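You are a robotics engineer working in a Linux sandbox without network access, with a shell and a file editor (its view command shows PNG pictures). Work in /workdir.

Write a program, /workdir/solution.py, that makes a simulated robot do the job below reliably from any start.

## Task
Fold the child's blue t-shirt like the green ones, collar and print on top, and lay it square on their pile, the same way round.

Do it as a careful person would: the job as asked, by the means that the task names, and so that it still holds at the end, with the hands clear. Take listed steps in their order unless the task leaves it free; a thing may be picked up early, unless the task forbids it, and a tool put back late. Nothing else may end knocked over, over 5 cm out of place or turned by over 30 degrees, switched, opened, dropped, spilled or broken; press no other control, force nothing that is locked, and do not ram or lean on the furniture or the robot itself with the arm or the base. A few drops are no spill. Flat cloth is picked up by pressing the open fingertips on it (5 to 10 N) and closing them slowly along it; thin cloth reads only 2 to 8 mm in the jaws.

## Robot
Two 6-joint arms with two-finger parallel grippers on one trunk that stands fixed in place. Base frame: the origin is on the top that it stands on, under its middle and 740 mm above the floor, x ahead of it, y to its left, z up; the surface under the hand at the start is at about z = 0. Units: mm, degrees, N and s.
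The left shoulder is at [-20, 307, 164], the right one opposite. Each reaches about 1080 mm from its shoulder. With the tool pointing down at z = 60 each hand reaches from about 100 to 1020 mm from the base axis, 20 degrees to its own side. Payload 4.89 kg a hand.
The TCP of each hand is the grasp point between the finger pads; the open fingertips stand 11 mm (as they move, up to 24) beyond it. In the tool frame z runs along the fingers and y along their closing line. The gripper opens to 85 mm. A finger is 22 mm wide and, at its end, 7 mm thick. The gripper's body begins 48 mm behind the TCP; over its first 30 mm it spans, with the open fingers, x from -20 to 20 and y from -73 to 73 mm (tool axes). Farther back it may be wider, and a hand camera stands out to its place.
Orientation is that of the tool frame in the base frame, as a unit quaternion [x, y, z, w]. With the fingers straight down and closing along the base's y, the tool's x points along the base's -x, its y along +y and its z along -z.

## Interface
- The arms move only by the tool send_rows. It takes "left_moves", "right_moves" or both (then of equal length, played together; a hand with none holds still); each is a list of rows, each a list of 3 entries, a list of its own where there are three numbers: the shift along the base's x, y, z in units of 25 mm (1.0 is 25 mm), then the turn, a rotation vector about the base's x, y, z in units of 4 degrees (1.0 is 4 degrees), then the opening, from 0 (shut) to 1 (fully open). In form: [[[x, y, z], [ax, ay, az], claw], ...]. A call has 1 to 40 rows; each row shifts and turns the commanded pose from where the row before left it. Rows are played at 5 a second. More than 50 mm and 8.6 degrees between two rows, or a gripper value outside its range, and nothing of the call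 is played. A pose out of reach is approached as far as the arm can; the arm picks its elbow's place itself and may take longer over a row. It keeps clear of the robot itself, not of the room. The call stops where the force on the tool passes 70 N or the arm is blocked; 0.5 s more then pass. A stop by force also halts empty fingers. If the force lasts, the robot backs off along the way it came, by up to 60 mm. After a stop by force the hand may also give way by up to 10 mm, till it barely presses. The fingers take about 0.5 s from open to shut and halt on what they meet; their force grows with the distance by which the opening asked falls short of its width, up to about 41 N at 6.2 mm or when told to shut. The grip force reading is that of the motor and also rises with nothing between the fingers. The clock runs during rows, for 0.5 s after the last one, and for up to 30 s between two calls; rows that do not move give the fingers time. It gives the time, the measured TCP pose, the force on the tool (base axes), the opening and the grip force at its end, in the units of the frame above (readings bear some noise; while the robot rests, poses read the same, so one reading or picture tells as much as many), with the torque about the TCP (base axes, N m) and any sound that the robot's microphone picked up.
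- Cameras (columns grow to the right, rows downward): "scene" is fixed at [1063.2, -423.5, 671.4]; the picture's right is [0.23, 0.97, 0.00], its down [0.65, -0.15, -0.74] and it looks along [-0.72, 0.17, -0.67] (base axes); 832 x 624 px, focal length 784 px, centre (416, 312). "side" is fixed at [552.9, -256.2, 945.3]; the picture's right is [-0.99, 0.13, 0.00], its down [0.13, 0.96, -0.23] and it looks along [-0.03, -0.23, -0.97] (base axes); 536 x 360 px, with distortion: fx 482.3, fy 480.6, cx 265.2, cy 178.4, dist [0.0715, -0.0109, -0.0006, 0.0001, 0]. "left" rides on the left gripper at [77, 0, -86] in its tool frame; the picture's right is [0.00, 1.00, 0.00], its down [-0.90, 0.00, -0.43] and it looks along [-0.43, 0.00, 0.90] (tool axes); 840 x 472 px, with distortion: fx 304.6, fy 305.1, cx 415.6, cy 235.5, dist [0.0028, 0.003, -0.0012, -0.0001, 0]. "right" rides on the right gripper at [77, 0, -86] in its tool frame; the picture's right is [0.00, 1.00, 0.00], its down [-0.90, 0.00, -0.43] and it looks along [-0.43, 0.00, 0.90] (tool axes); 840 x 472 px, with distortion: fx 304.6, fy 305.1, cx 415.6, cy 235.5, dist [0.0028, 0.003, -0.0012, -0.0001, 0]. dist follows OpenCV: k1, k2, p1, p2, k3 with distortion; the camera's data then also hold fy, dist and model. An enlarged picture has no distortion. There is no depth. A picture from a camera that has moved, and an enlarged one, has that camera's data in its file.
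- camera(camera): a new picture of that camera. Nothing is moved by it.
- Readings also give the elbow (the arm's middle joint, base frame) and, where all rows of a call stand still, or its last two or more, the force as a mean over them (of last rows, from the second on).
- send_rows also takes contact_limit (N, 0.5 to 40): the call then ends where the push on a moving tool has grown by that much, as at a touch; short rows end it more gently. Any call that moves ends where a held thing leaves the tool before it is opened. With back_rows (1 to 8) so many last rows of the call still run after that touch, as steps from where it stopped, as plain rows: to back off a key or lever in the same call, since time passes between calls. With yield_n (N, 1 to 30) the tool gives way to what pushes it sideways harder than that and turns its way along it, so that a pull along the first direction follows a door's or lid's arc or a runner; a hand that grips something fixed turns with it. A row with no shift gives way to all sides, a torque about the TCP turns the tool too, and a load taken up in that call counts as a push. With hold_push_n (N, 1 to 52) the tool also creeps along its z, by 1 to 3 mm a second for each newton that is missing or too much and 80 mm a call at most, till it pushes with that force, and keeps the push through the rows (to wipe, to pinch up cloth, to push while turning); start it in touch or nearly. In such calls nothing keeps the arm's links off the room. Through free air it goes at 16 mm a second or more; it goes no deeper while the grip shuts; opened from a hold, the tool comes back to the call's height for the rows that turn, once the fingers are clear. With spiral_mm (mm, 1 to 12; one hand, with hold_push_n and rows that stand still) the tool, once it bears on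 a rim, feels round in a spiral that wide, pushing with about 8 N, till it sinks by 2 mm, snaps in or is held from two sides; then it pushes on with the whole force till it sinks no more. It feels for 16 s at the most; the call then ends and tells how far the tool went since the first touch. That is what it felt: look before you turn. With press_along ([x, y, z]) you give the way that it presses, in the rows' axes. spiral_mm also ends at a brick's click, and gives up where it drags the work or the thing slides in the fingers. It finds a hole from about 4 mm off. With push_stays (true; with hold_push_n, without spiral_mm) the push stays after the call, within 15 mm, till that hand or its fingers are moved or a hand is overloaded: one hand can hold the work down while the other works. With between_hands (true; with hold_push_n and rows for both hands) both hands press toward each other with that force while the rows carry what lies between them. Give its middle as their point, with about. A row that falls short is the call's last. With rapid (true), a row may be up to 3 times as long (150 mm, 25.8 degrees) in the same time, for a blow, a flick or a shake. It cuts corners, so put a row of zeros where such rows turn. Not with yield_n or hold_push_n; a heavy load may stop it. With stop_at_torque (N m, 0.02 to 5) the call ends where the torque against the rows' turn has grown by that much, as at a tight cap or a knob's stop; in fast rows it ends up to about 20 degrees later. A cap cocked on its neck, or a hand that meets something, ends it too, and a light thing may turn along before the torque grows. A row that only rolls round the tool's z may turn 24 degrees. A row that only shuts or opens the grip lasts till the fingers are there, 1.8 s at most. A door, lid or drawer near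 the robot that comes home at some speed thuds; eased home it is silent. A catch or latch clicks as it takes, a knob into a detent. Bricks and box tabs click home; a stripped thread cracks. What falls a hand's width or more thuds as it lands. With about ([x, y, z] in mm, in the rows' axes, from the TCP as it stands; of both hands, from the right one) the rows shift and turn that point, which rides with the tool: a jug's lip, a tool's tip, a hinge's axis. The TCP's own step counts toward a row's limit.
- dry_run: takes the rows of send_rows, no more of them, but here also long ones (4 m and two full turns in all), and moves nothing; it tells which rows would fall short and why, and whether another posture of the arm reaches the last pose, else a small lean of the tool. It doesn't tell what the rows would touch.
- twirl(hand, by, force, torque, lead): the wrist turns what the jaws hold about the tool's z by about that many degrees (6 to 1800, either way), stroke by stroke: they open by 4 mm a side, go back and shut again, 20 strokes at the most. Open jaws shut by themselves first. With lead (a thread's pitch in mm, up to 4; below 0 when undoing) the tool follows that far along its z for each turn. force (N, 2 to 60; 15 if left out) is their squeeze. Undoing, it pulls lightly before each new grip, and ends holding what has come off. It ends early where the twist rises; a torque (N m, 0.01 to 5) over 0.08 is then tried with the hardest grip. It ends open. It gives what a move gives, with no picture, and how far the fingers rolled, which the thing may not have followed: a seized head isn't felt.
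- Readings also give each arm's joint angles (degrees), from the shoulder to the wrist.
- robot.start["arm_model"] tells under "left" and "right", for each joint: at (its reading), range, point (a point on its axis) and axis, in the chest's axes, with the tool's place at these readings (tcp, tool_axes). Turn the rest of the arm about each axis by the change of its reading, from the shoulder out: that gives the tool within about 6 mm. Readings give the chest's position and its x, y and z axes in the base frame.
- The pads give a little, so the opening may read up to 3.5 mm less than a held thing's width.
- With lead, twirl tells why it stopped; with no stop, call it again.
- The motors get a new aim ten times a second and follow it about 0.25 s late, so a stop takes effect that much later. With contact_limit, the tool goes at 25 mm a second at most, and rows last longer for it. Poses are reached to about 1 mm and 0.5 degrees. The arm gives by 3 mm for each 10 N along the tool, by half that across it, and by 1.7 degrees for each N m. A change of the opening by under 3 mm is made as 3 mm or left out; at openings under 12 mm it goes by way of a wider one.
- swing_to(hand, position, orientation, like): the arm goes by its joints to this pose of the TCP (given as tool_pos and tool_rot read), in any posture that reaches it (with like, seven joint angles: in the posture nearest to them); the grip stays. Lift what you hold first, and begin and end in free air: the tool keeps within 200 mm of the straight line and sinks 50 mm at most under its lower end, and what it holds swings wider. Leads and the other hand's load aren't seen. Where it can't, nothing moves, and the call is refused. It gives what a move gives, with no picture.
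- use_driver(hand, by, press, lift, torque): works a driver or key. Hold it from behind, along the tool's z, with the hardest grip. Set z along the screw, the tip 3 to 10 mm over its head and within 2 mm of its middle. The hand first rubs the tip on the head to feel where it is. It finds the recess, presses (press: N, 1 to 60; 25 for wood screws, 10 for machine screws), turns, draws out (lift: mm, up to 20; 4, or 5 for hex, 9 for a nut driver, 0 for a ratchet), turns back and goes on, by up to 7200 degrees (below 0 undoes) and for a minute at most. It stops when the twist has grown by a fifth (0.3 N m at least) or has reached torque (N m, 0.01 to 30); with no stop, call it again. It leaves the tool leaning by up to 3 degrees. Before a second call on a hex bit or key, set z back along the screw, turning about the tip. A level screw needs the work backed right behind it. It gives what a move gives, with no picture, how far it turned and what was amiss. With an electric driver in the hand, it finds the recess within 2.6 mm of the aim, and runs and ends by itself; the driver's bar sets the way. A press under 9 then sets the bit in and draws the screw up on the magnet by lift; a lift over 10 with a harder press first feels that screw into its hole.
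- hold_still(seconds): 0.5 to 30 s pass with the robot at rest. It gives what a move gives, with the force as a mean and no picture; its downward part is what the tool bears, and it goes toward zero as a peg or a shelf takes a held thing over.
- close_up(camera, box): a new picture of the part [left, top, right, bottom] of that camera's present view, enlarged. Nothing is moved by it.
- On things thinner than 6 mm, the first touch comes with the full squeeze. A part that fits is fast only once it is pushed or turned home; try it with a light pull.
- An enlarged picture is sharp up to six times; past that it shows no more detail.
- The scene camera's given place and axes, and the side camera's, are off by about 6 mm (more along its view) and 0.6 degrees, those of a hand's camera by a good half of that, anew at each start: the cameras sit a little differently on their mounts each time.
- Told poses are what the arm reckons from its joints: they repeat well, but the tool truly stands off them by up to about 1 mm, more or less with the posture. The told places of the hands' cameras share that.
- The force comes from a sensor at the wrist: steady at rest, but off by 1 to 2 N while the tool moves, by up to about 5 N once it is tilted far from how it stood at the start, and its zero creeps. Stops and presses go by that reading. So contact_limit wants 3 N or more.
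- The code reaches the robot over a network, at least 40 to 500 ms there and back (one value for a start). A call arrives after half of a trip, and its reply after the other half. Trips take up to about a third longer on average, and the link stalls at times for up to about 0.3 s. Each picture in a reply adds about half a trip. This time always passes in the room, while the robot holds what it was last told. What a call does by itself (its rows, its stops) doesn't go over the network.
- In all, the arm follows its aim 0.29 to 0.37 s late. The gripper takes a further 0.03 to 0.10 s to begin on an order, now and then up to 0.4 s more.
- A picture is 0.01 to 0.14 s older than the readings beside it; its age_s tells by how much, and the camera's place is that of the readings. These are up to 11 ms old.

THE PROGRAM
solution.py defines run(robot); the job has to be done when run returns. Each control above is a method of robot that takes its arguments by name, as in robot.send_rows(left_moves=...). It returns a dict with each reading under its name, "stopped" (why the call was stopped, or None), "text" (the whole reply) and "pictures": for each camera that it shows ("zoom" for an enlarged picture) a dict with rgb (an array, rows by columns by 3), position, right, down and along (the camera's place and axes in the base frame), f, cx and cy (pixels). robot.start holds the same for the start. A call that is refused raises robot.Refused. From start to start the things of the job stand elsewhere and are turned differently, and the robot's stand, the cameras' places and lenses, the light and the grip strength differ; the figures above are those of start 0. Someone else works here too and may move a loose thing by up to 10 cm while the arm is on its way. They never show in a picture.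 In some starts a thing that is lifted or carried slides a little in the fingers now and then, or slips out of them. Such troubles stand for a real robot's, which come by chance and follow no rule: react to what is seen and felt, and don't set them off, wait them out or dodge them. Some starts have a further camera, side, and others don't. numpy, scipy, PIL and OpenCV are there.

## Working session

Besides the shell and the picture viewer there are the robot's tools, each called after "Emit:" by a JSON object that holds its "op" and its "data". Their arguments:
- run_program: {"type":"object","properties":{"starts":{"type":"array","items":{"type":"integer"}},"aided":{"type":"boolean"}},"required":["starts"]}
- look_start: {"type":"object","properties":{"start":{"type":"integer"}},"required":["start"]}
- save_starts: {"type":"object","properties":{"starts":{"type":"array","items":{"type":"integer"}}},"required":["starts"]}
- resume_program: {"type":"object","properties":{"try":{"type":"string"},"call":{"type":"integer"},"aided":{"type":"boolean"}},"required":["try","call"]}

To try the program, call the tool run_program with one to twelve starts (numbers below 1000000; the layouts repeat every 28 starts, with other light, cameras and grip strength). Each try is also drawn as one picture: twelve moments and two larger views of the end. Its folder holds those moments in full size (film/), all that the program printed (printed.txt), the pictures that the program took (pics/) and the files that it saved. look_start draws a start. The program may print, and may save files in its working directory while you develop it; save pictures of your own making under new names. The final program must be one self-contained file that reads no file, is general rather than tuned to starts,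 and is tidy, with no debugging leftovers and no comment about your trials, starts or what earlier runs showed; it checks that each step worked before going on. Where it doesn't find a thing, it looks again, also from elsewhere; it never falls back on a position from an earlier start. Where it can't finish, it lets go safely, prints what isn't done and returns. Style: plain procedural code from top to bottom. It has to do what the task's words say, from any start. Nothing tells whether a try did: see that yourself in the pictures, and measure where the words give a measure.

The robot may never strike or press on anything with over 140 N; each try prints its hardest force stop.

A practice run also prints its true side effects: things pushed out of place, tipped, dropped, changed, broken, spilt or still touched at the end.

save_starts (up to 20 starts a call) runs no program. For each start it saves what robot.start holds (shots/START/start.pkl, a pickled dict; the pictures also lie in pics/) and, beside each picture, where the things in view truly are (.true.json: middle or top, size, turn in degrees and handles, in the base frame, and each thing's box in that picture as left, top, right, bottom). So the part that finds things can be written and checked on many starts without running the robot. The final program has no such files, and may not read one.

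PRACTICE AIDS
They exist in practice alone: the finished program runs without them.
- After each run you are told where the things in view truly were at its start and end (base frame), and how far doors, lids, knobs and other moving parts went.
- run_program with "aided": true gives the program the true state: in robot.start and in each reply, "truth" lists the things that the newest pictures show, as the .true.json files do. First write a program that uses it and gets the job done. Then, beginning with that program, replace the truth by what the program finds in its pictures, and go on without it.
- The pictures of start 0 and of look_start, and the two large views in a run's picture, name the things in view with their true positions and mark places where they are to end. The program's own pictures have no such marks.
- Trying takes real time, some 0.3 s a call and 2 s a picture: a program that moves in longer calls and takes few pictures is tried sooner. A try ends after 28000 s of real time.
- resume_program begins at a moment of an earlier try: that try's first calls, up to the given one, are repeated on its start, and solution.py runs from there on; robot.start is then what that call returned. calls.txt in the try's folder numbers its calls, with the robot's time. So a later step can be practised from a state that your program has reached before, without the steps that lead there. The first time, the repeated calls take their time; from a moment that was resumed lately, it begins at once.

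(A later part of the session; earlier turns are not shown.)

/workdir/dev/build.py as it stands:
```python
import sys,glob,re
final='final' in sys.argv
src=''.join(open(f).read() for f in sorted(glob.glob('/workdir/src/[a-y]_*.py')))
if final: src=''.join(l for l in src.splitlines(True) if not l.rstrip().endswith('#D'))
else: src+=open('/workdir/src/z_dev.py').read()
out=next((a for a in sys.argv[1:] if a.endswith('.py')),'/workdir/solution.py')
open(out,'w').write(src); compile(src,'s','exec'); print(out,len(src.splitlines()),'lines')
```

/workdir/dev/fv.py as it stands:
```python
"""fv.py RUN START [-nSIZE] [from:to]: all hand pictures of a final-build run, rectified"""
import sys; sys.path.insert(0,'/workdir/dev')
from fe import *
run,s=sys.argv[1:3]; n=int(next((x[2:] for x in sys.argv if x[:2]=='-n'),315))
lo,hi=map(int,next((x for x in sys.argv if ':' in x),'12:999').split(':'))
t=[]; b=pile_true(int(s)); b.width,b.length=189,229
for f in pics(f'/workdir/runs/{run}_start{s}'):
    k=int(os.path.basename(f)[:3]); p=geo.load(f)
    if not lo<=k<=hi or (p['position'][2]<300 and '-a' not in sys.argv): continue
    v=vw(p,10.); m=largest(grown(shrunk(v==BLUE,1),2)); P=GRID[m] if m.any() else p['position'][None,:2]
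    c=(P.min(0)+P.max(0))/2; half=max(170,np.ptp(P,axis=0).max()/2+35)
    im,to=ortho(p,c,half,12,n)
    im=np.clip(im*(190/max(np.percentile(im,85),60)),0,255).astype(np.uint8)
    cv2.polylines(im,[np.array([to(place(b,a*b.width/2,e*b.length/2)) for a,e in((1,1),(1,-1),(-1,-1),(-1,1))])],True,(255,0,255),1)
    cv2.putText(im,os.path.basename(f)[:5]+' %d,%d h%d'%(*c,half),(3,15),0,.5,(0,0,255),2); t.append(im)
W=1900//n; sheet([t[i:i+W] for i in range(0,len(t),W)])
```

```bash
cd /workdir; python dev/build.py final; grep -nE "note\(|keep\(|logged|#D" solution.py; awk 'length>120' solution.py; python -c "import ast;ast.parse(open('solution.py').read())"; python -m pyflakes solution.py 2>/dev/null; cp solution.py final_042.py; cp -r src src_042; diff final_040.py solution.py
```

```text
/workdir/solution.py 1329 lines
773c773,777
< def plan_grips(*jobs, fittings=2):
---
> def merit_at_pinch(plan):
>     return merit_of({hand: way[:1] for hand, way in plan.items()}, 0)
> 
> 
> def plan_grips(*jobs, fittings=2, upright=False):
776a781
>     With 'upright', the plans that have room for a pinch without a lean come first.
786a792,793
>         if upright:
>             found.sort(key=lambda entry: entry[2] - merit_at_pinch(entry[3]))
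792c799
<             plans.append((merit_of(fitted, max(cost, leans.sum(0) @ [0.3, 0.1])), fitted))
---
>             plans.append((merit_of(fitted, max(cost, leans.sum(0) @ [0.3 + 0.2 * upright, 0.1])), fitted))
1048c1055
<                                  (along > 235, now.pile.width / 2 + 1 - 7 * now.draped)):
---
>                                  (along > 235, now.pile.width / 2 - 1 - 6 * now.draped)):
1094c1101,1102
<     The lift stops well short of the aim, since the last of the cloth would slip off the pile with a rush.
---
>     The lift stops well short of the aim, since the last of the cloth would slip off the pile with a rush;
>     but the fold must come to lie so far from the pile that fingers can be set on it.
1098c1106
<     for lifts in range(6):
---
>     for lifts in range(7):
1103c1111,1113
<         if error[1] < 95 or lifts == 5:
---
>         fingers = place(body, *(aim + error)[:, None] + [np.linspace(-80, 80, 17), np.full(17, 60 - now.pile.length)])
>         missing = max(error[1] - 95, min(10 - outside(now.pile, fingers).min(), error[1] - 15))
>         if missing < 0 or lifts == 6:
1105c1115
<         rise = min((error[1] - 78) / 3, 16)
---
>         rise = min((missing + 17) / 3, 16)
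1159a1170
>     The pinch is to be upright: fingers that straighten later would spread the flaps that hang from them.
1185c1196
<     plan, merit = plan_grips(*jobs)
---
>     plan, merit = plan_grips(*jobs, upright=True)
1216c1227
<         if merit > -12 and within_reach(plan):
---
>         if merit > -15 and within_reach(plan):
```

Emit:
{"op": "run_program", "data": {"starts": [2055,2056,2060,2063]}}

```text
start 2055: the program ran to its end; ended at 250 s after 93 calls; force stops 0; side effects: none; picture: runs/042_start2055/film.png
truly, at the start (base frame, mm): blue t-shirt middle [550.0, -327.0, 21.0], its own corners (two of the hem, then the upper outer ends) [[514.0, -346.0, 3.0], [518.0, -370.0, 2.0], [620.0, -393.0, 1.0], [413.0, -326.0, 2.0]], the middle of its top edge [519.0, -289.0, 1.0], 28% lying open; folded green t-shirt middle [316.0, -507.0, 31.0], turned 64.0 degrees; folded green t-shirt middle [303.0, -508.0, 10.0], turned 62.0 degrees
truly, at the end (base frame, mm): blue t-shirt middle [333.0, -516.0, 60.0], its own corners (two of the hem, then the upper outer ends) [[235.0, -512.0, 52.0], [254.0, -464.0, 54.0], [306.0, -522.0, 68.0], [335.0, -462.0, 60.0]], the middle of its top edge [250.0, -448.0, 43.0], 23% lying open; folded green t-shirt middle [316.0, -507.0, 31.0], turned 64.0 degrees; folded green t-shirt middle [303.0, -508.0, 10.0], turned 62.0 degrees

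start 2056: the program ran to its end; ended at 220 s after 107 calls; force stops 0; side effects: none; picture: runs/042_start2056/film.png
truly, at the start (base frame, mm): blue t-shirt middle [270.0, 259.0, 21.0], its own corners (two of the hem, then the upper outer ends) [[275.0, 218.0, 3.0], [299.0, 213.0, 2.0], [358.0, 300.0, 1.0], [219.0, 131.0, 2.0]], the middle of its top edge [223.0, 244.0, 1.0], 28% lying open; folded green t-shirt middle [406.0, 36.0, 31.0], turned 119.0 degrees; folded green t-shirt middle [400.0, 29.0, 10.0], turned 116.0 degrees
truly, at the end (base frame, mm): blue t-shirt middle [422.0, 38.0, 58.0], its own corners (two of the hem, then the upper outer ends) [[368.0, -44.0, 46.0], [355.0, 67.0, 53.0], [419.0, -5.0, 61.0], [367.0, 49.0, 56.0]], the middle of its top edge [310.0, -19.0, 43.0], 28% lying open

start 2060: the program ran to its end; ended at 271 s after 92 calls; force stops 0; side effects: none; picture: runs/042_start2060/film.png
truly, at the start (base frame, mm): blue t-shirt middle [264.0, 314.0, 21.0], its own corners (two of the hem, then the upper outer ends) [[306.0, 313.0, 3.0], [314.0, 336.0, 2.0], [237.0, 406.0, 1.0], [383.0, 244.0, 2.0]], the middle of its top edge [273.0, 265.0, 1.0], 28% lying open; folded green t-shirt middle [517.0, 275.0, 31.0], turned 166.0 degrees; folded green t-shirt middle [517.0, 265.0, 10.0], turned 164.0 degrees
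truly, at the end (base frame, mm): blue t-shirt middle [525.0, 278.0, 55.0], its own corners (two of the hem, then the upper outer ends) [[620.0, 208.0, 4.0], [462.0, 222.0, 47.0], [540.0, 213.0, 61.0], [470.0, 258.0, 67.0]], the middle of its top edge [496.0, 159.0, 40.0], 31% lying open; folded green t-shirt middle [517.0, 275.0, 31.0], turned 166.0 degrees; folded green t-shirt middle [517.0, 265.0, 10.0], turned 164.0 degrees
Not done: the shirt does not lie square on the pile.

start 2063: the program ran to its end; ended at 222 s after 93 calls; force stops 0; side effects: none; picture: runs/042_start2063/film.png
truly, at the start (base frame, mm): blue t-shirt middle [523.0, -207.0, 21.0], its own corners (two of the hem, then the upper outer ends) [[494.0, -237.0, 3.0], [505.0, -258.0, 2.0], [610.0, -250.0, 1.0], [391.0, -246.0, 2.0]], the middle of its top edge [482.0, -180.0, 1.0], 28% lying open; folded green t-shirt middle [300.0, -518.0, 31.0], turned 47.0 degrees; folded green t-shirt middle [290.0, -514.0, 10.0], turned 44.0 degrees
truly, at the end (base frame, mm): blue t-shirt middle [315.0, -525.0, 57.0], its own corners (two of the hem, then the upper outer ends) [[191.0, -495.0, 47.0], [277.0, -458.0, 56.0], [254.0, -536.0, 68.0], [328.0, -469.0, 65.0]], the middle of its top edge [241.0, -442.0, 43.0], 26% lying open; folded green t-shirt middle [300.0, -518.0, 31.0], turned 47.0 degrees; folded green t-shirt middle [290.0, -514.0, 10.0], turned 44.0 degrees
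```

```bash
cd /workdir; export OMP_NUM_THREADS=1 OPENBLAS_NUM_THREADS=1; python dev/fe.py 042; cp tmp/m.jpg tmp/m1.jpg; python dev/fv.py 042 2060 -n380 25:999 > /dev/null
```

```text
2055 L11 x -91..77 y -124..98 beyond [ -4 -17  10 -16] size 168 x 223
2056 L12 x -102..99 y -118..119 beyond [8 5 4 5] size 201 x 237
2060 L16 x -130..93 y -107..121 beyond [35 -1 -7  6] size 223 x 228
2063 L19 x -83..99 y -121..105 beyond [-12   4   6 -10] size 182 x 225
```

View /workdir/tmp/m1.jpg

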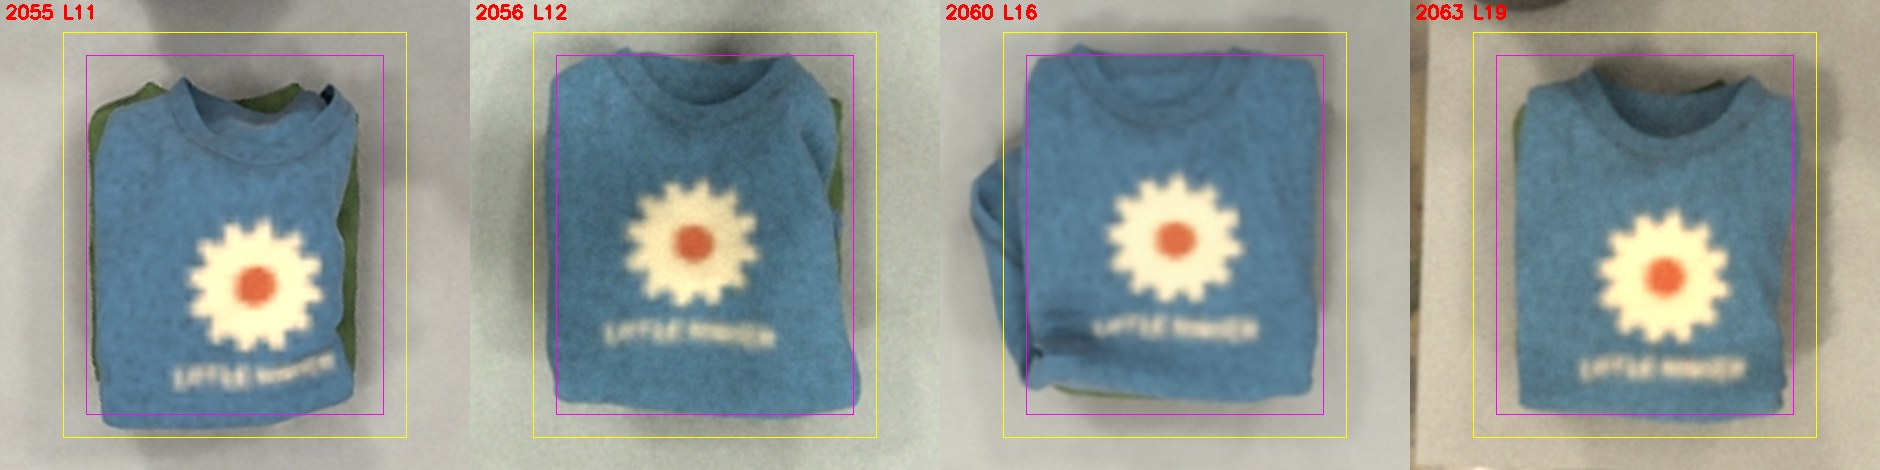

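View /workdir/tmp/m.jpg

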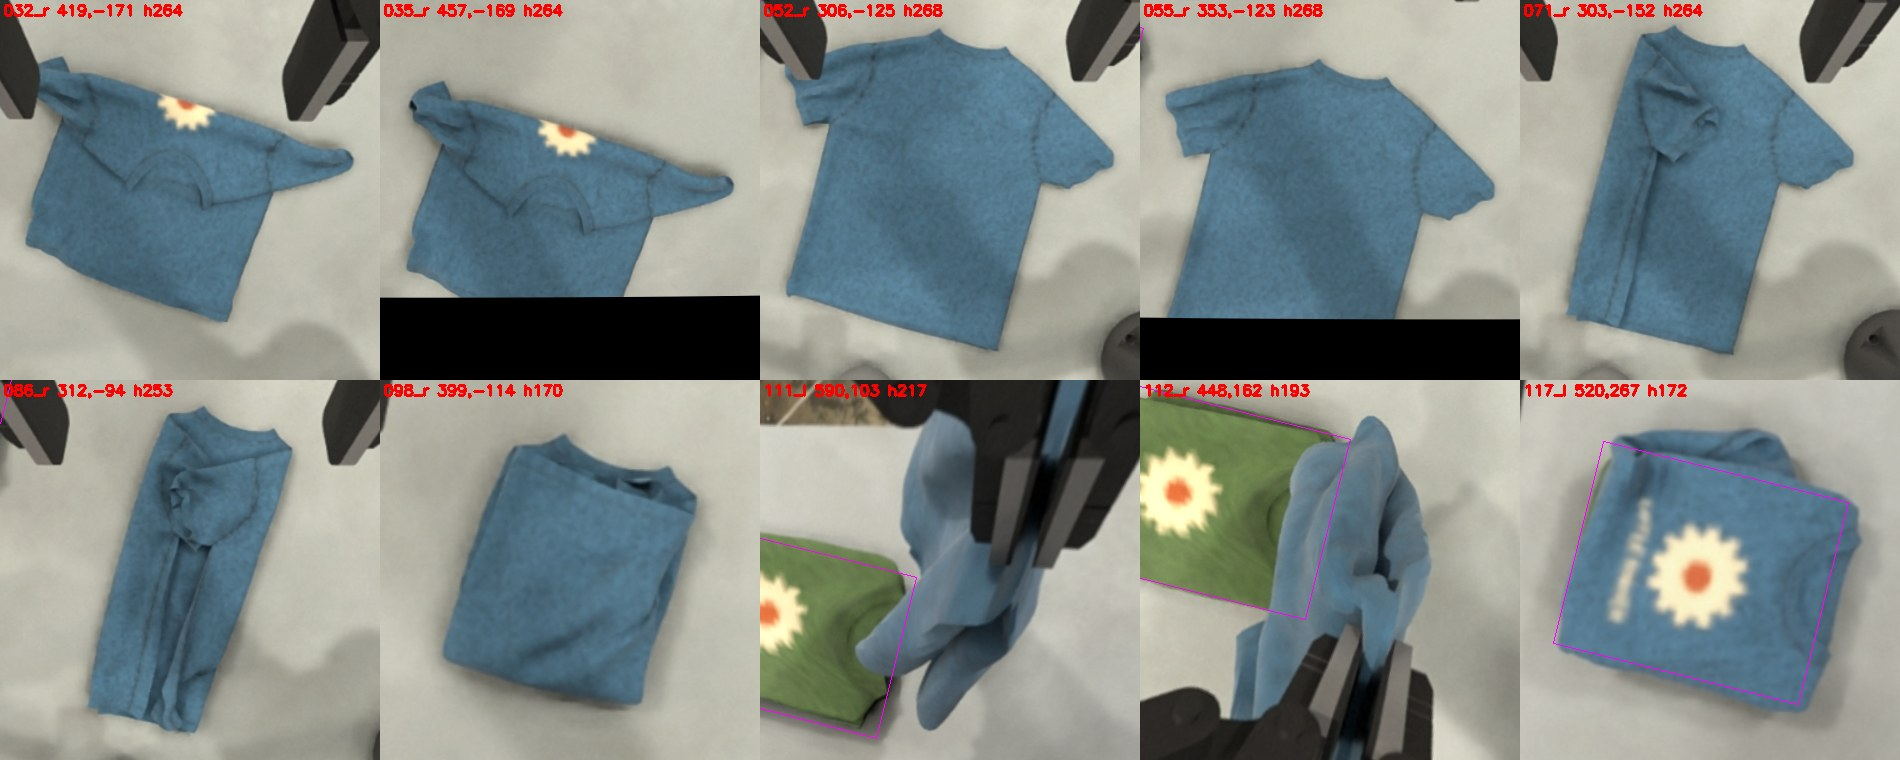

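```bash
cd /workdir; export OMP_NUM_THREADS=1 OPENBLAS_NUM_THREADS=1; for d in runs/042_* runs/041_*; do echo $d $(stat -c %y $d/pics/* | sort | sed -n '1p;$p' | cut -c12-19) $(stat -c %y $d/film.png | cut -c12-19); done; timeout 60 python dev/rp.py 042 2060 | grep -E "beyond|plan|carry|site|strip" | tail -22 | cut -c1-260
```

```text
runs/042_start2055 00:00:00 00:00:00 00:00:00
runs/042_start2056 00:00:00 00:00:00 00:00:00
runs/042_start2060 00:00:00 00:00:00 00:00:00
runs/042_start2063 00:00:00 00:00:00 00:00:00
runs/041_start2024 00:00:00 00:00:00 00:00:00
runs/041_start2025 00:00:00 00:00:00 00:00:00
runs/041_start2026 00:00:00 00:00:00 00:00:00
runs/041_start2027 00:00:00 00:00:00 00:00:00
runs/041_start2028 00:00:00 00:00:00 00:00:00
runs/041_start2029 00:00:00 00:00:00 00:00:00
runs/041_start2030 00:00:00 00:00:00 00:00:00
runs/041_start2031 00:00:00 00:00:00 00:00:00
runs/041_start2032 00:00:00 00:00:00 00:00:00
runs/041_start2033 00:00:00 00:00:00 00:00:00
runs/041_start2034 00:00:00 00:00:00 00:00:00
runs/041_start2035 00:00:00 00:00:00 00:00:00
  carry lay_out 9 rows; rooms [ 34. 121.  28.] at [9 7 0] end [ 34. 126. 126.] (494 -22 254 75 0.0 0.0 0.0) (428 -267 254 -105 0.0 0.0 0.0)
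  carry lay_out 16 rows; rooms [65. 82. 12.] at [16 16 16] end [65. 82. 12.] (171 87 8.0 75 0.0 0.0 0.0) (94 -200 8.0 -105 -6.3 -5.0 0.0)
  beyond -1 76
  beyond -1 149
  plan 14 (right (181 90 4.0 165 0.0 0.0 28) (151 -20 16 165 7.4 27 0.0)) (left (481 99 4.0 -15 0.0 0.0 28) (412 -153 16 -15 11 39 0.0))
  carry fold_side 17 rows; rooms [74. 86. 14.] at [17 17 17] end [74. 86. 14.] (151 -20 16 165 7.4 27 0.0) (412 -153 16 -15 11 39 0.0)
  beyond -1 6.4
  beyond -1 -0.8
  beyond 1 76
  beyond 1 152
  plan 6.7 (right (104 -180 4.0 9.1 -7.9 -1.3 28) (136 -68 16 9.1 -11 -38 0.0)) (left (346 -342 4.0 -16 0.0 0.0 28) (419 -84 16 -16 -11 -38 0.0))
  carry fold_side 18 rows; rooms [59. 73. 15.] at [0 0 0] end [ 78. 199.  22.] (136 -68 16 9.1 -11 -38 0.0) (419 -84 16 -16 -11 -38 0.0)
  beyond 1 -12
  beyond 1 -6.3
  strip (112 -28) -17 423
  plan 12 (left (135 25 5.0 -107 0.0 0.0 36) (481 -83 20 -107 -33 10 0.0)) (right (112 -85 5.0 73 0.0 0.0 36) (439 -187 20 73 -33 10 0.0))
  carry fold_in_half 24 rows; rooms [12. 46. 49.] at [14  0  0] end [ 12.  97. 195.] (481 -83 20 -107 -33 10 0.0) (439 -187 20 73 -33 10 0.0)
  strip (303 -88) -17 210
  plan 7.9 (left (327 -28 10 -103 0.0 0.0 40) (481 373 61 -16 -4.0 -53 0.0)) (right (298 -150 10 77 0.0 0.0 40) (602 342 61 152 28 -4.5 0.0))
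  carry lay_on_pile 32 rows; rooms [ 18. 161.  24.] at [29  0 32] end [ 28. 195.  24.] (424 157 291 -15 -0.5 -15 0.0) (545 125 291 166 -3.0 -11 0.0)
  carry lay_on_pile 20 rows; rooms [ 28. 170.  24.] at [ 0  9 16] end [ 38. 186.  25.] (477 374 61 -16 -4.0 -53 0.0) (597 336 61 152 28 -4.5 0.0)
  beyond the pile (-0.5 30 4.7 -7.3) 42580 943
```

Emit:
{"op": "run_program", "data": {"starts": [2052,2053,2054,2057,2058,2059]}}

```text
start 2052: the program ran to its end; ended at 283 s after 94 calls; force stops 0; side effects: none; picture: runs/043_start2052/film.png
truly, at the start (base frame, mm): blue t-shirt middle [600.0, -225.0, 21.0], its own corners (two of the hem, then the upper outer ends) [[566.0, -249.0, 3.0], [572.0, -272.0, 2.0], [677.0, -283.0, 1.0], [463.0, -239.0, 2.0]], the middle of its top edge [564.0, -191.0, 1.0], 28% lying open; folded green t-shirt middle [312.0, -482.0, 31.0], turned 43.0 degrees; folded green t-shirt middle [304.0, -476.0, 10.0], turned 40.0 degrees
truly, at the end (base frame, mm): blue t-shirt middle [325.0, -488.0, 56.0], its own corners (two of the hem, then the upper outer ends) [[215.0, -455.0, 49.0], [291.0, -411.0, 48.0], [258.0, -489.0, 67.0], [338.0, -434.0, 56.0]], the middle of its top edge [259.0, -393.0, 44.0], 27% lying open; folded green t-shirt middle [312.0, -482.0, 31.0], turned 43.0 degrees; folded green t-shirt middle [304.0, -476.0, 10.0], turned 40.0 degrees

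start 2053: the program ran to its end; ended at 208 s after 94 calls; force stops 0; side effects: none; picture: runs/043_start2053/film.png
truly, at the start (base frame, mm): blue t-shirt middle [281.0, 208.0, 21.0], its own corners (two of the hem, then the upper outer ends) [[309.0, 177.0, 3.0], [332.0, 187.0, 2.0], [329.0, 292.0, 1.0], [314.0, 74.0, 2.0]], the middle of its top edge [252.0, 168.0, 1.0], 28% lying open; folded green t-shirt middle [466.0, -1.0, 31.0], turned 113.0 degrees; folded green t-shirt middle [463.0, -10.0, 10.0], turned 111.0 degrees
truly, at the end (base frame, mm): blue t-shirt middle [484.0, 9.0, 57.0], its own corners (two of the hem, then the upper outer ends) [[394.0, -66.0, 47.0], [379.0, 21.0, 47.0], [454.0, -27.0, 58.0], [443.0, 37.0, 62.0]], the middle of its top edge [392.0, -23.0, 47.0], 26% lying open

start 2054: the program ran to its end; ended at 260 s after 93 calls; force stops 0; side effects: none; picture: runs/043_start2054/film.png
truly, at the start (base frame, mm): blue t-shirt middle [567.0, -314.0, 21.0], its own corners (two of the hem, then the upper outer ends) [[540.0, -346.0, 3.0], [552.0, -367.0, 2.0], [656.0, -351.0, 1.0], [438.0, -363.0, 2.0]], the middle of its top edge [524.0, -290.0, 1.0], 28% lying open; folded green t-shirt middle [317.0, -549.0, 31.0], turned 47.0 degrees; folded green t-shirt middle [306.0, -545.0, 10.0], turned 45.0 degrees
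truly, at the end (base frame, mm): blue t-shirt middle [319.0, -553.0, 57.0], its own corners (two of the hem, then the upper outer ends) [[201.0, -553.0, 47.0], [289.0, -485.0, 59.0], [252.0, -566.0, 64.0], [321.0, -491.0, 62.0]], the middle of its top edge [238.0, -463.0, 41.0], 27% lying open; folded green t-shirt middle [317.0, -549.0, 31.0], turned 47.0 degrees; folded green t-shirt middle [306.0, -545.0, 10.0], turned 45.0 degrees

start 2057: the program ran to its end; ended at 255 s after 92 calls; force stops 0; side effects: none; picture: runs/043_start2057/film.png
truly, at the start (base frame, mm): blue t-shirt middle [562.0, -375.0, 21.0], its own corners (two of the hem, then the upper outer ends) [[526.0, -397.0, 3.0], [532.0, -420.0, 2.0], [635.0, -438.0, 1.0], [425.0, -381.0, 2.0]], the middle of its top edge [529.0, -339.0, 1.0], 29% lying open; folded green t-shirt middle [351.0, -552.0, 31.0], turned 47.0 degrees; folded green t-shirt middle [340.0, -548.0, 10.0], turned 45.0 degrees
truly, at the end (base frame, mm): blue t-shirt middle [366.0, -563.0, 58.0], its own corners (two of the hem, then the upper outer ends) [[276.0, -515.0, 49.0], [319.0, -492.0, 50.0], [311.0, -589.0, 59.0], [382.0, -508.0, 68.0]], the middle of its top edge [294.0, -480.0, 43.0], 24% lying open; folded green t-shirt middle [351.0, -552.0, 31.0], turned 47.0 degrees; folded green t-shirt middle [340.0, -548.0, 10.0], turned 45.0 degrees

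start 2058: the program ran to its end; ended at 281 s after 91 calls; force stops 0; side effects: none; picture: runs/043_start2058/film.png
truly, at the start (base frame, mm): blue t-shirt middle [698.0, -389.0, 21.0], its own corners (two of the hem, then the upper outer ends) [[671.0, -421.0, 3.0], [684.0, -442.0, 2.0], [788.0, -425.0, 1.0], [570.0, -439.0, 2.0]], the middle of its top edge [655.0, -365.0, 1.0], 28% lying open; folded green t-shirt middle [415.0, -653.0, 31.0], turned 48.0 degrees; folded green t-shirt middle [403.0, -649.0, 10.0], turned 46.0 degrees
truly, at the end (base frame, mm): blue t-shirt middle [439.0, -674.0, 57.0], its own corners (two of the hem, then the upper outer ends) [[336.0, -646.0, 50.0], [401.0, -587.0, 46.0], [375.0, -694.0, 66.0], [469.0, -614.0, 56.0]], the middle of its top edge [342.0, -613.0, 43.0], 26% lying open; folded green t-shirt middle [415.0, -653.0, 31.0], turned 48.0 degrees; folded green t-shirt middle [403.0, -649.0, 10.0], turned 46.0 degrees

start 2059: the program ran to its end; ended at 236 s after 110 calls; force stops 0; side effects: none; picture: runs/043_start2059/film.png
truly, at the start (base frame, mm): blue t-shirt middle [218.0, 187.0, 21.0], its own corners (two of the hem, then the upper outer ends) [[237.0, 150.0, 3.0], [261.0, 153.0, 2.0], [287.0, 254.0, 1.0], [212.0, 49.0, 2.0]], the middle of its top edge [179.0, 157.0, 1.0], 29% lying open; folded green t-shirt middle [366.0, -17.0, 31.0], turned 162.0 degrees; folded green t-shirt middle [365.0, -25.0, 10.0], turned 159.0 degrees
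truly, at the end (base frame, mm): blue t-shirt middle [369.0, -7.0, 56.0], its own corners (two of the hem, then the upper outer ends) [[400.0, -121.0, 50.0], [286.0, -55.0, 51.0], [397.0, -54.0, 63.0], [324.0, -20.0, 57.0]], the middle of its top edge [338.0, -119.0, 43.0], 29% lying open
```

```bash
cd /workdir; export OMP_NUM_THREADS=1 OPENBLAS_NUM_THREADS=1; python dev/fe.py 043 -n600; cmp solution.py final_042.py
```

```text
2052 L8 x -90..106 y -121..104 beyond [ -4  12   7 -11] size 197 x 225
2053 L9 x -93..107 y -122..97 beyond [ -2  13   8 -17] size 200 x 220
2054 L10 x -103..88 y -105..121 beyond [ 8 -7 -9  6] size 191 x 226
2057 L13 x -83..92 y -114..105 beyond [-11  -3  -1 -10] size 175 x 219
2058 L14 x -98..89 y -132..95 beyond [  4  -5  18 -19] size 188 x 228
2059 L15 x -96..107 y -113..113 beyond [ 1 13 -1 -1] size 203 x 227
```

View /workdir/tmp/m.jpg

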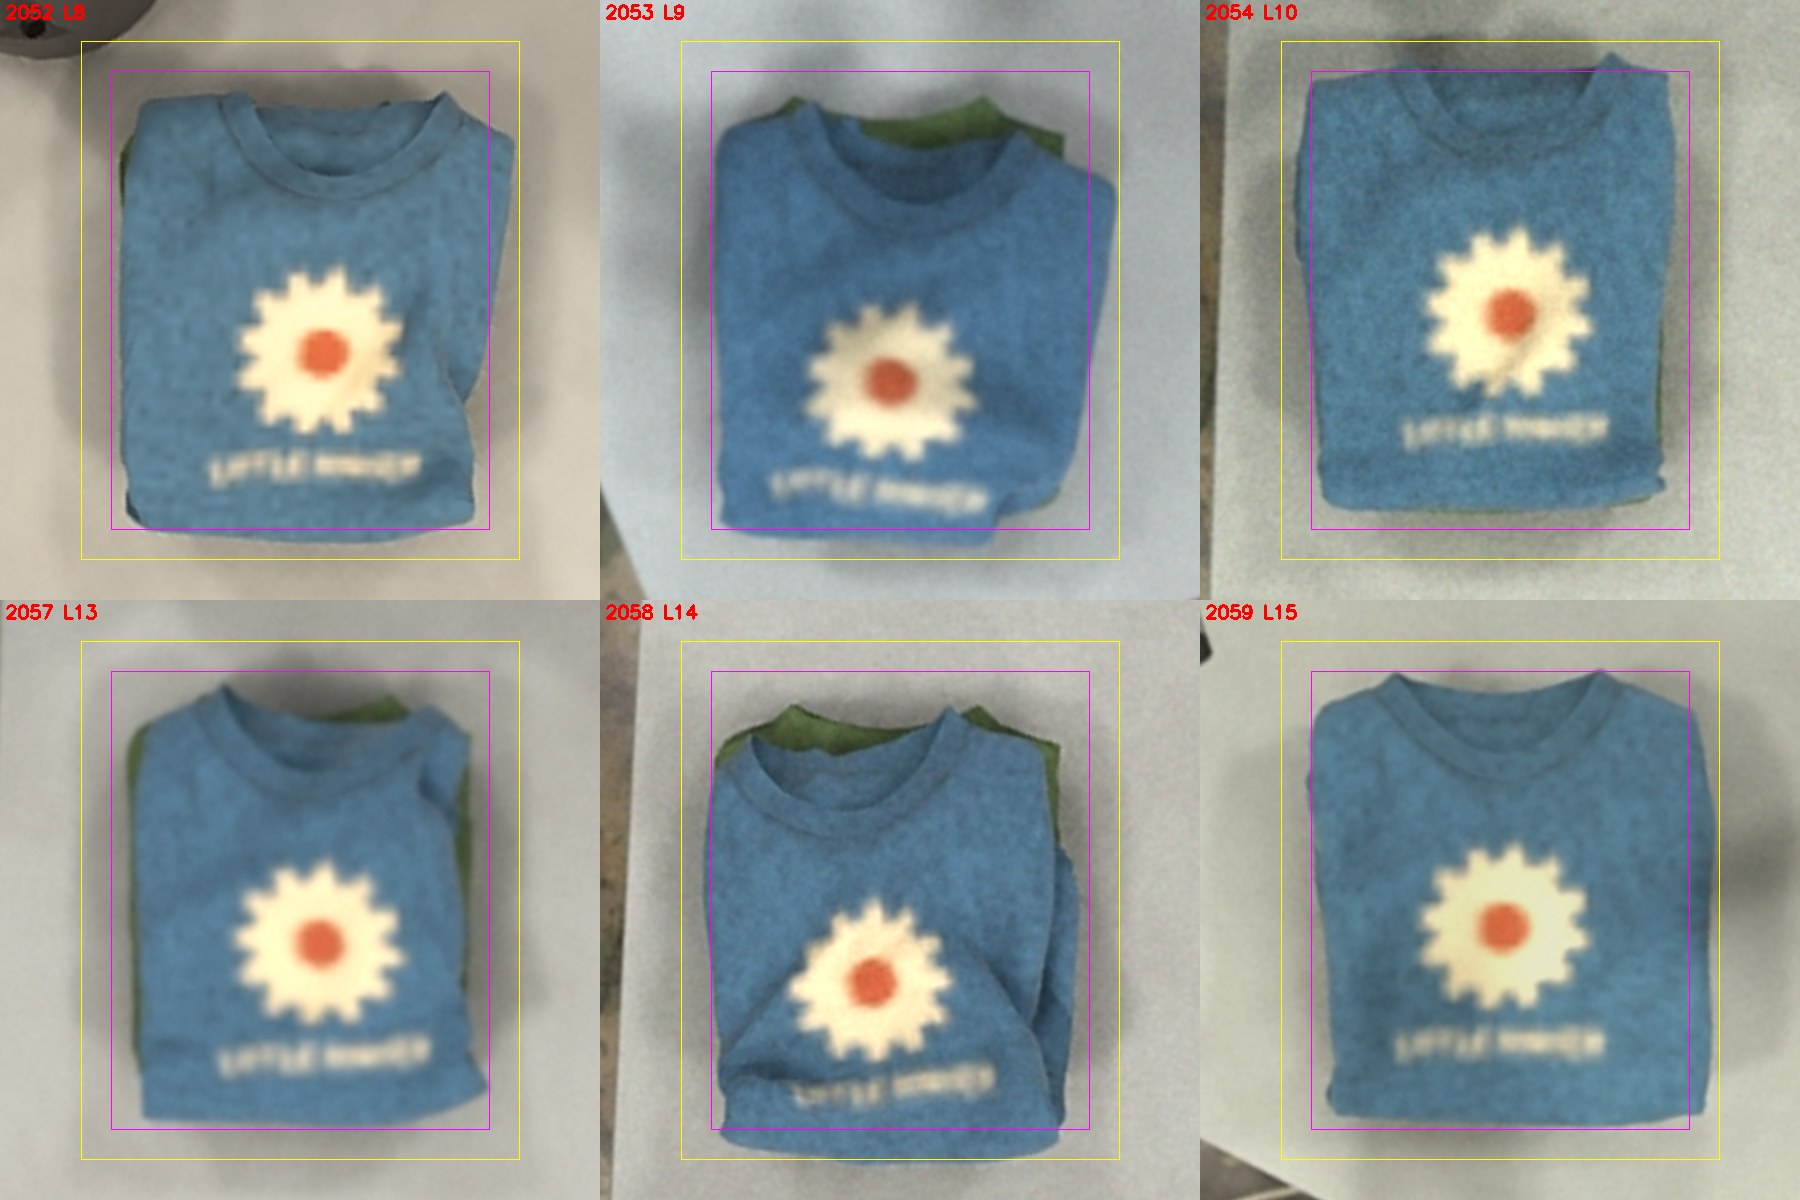

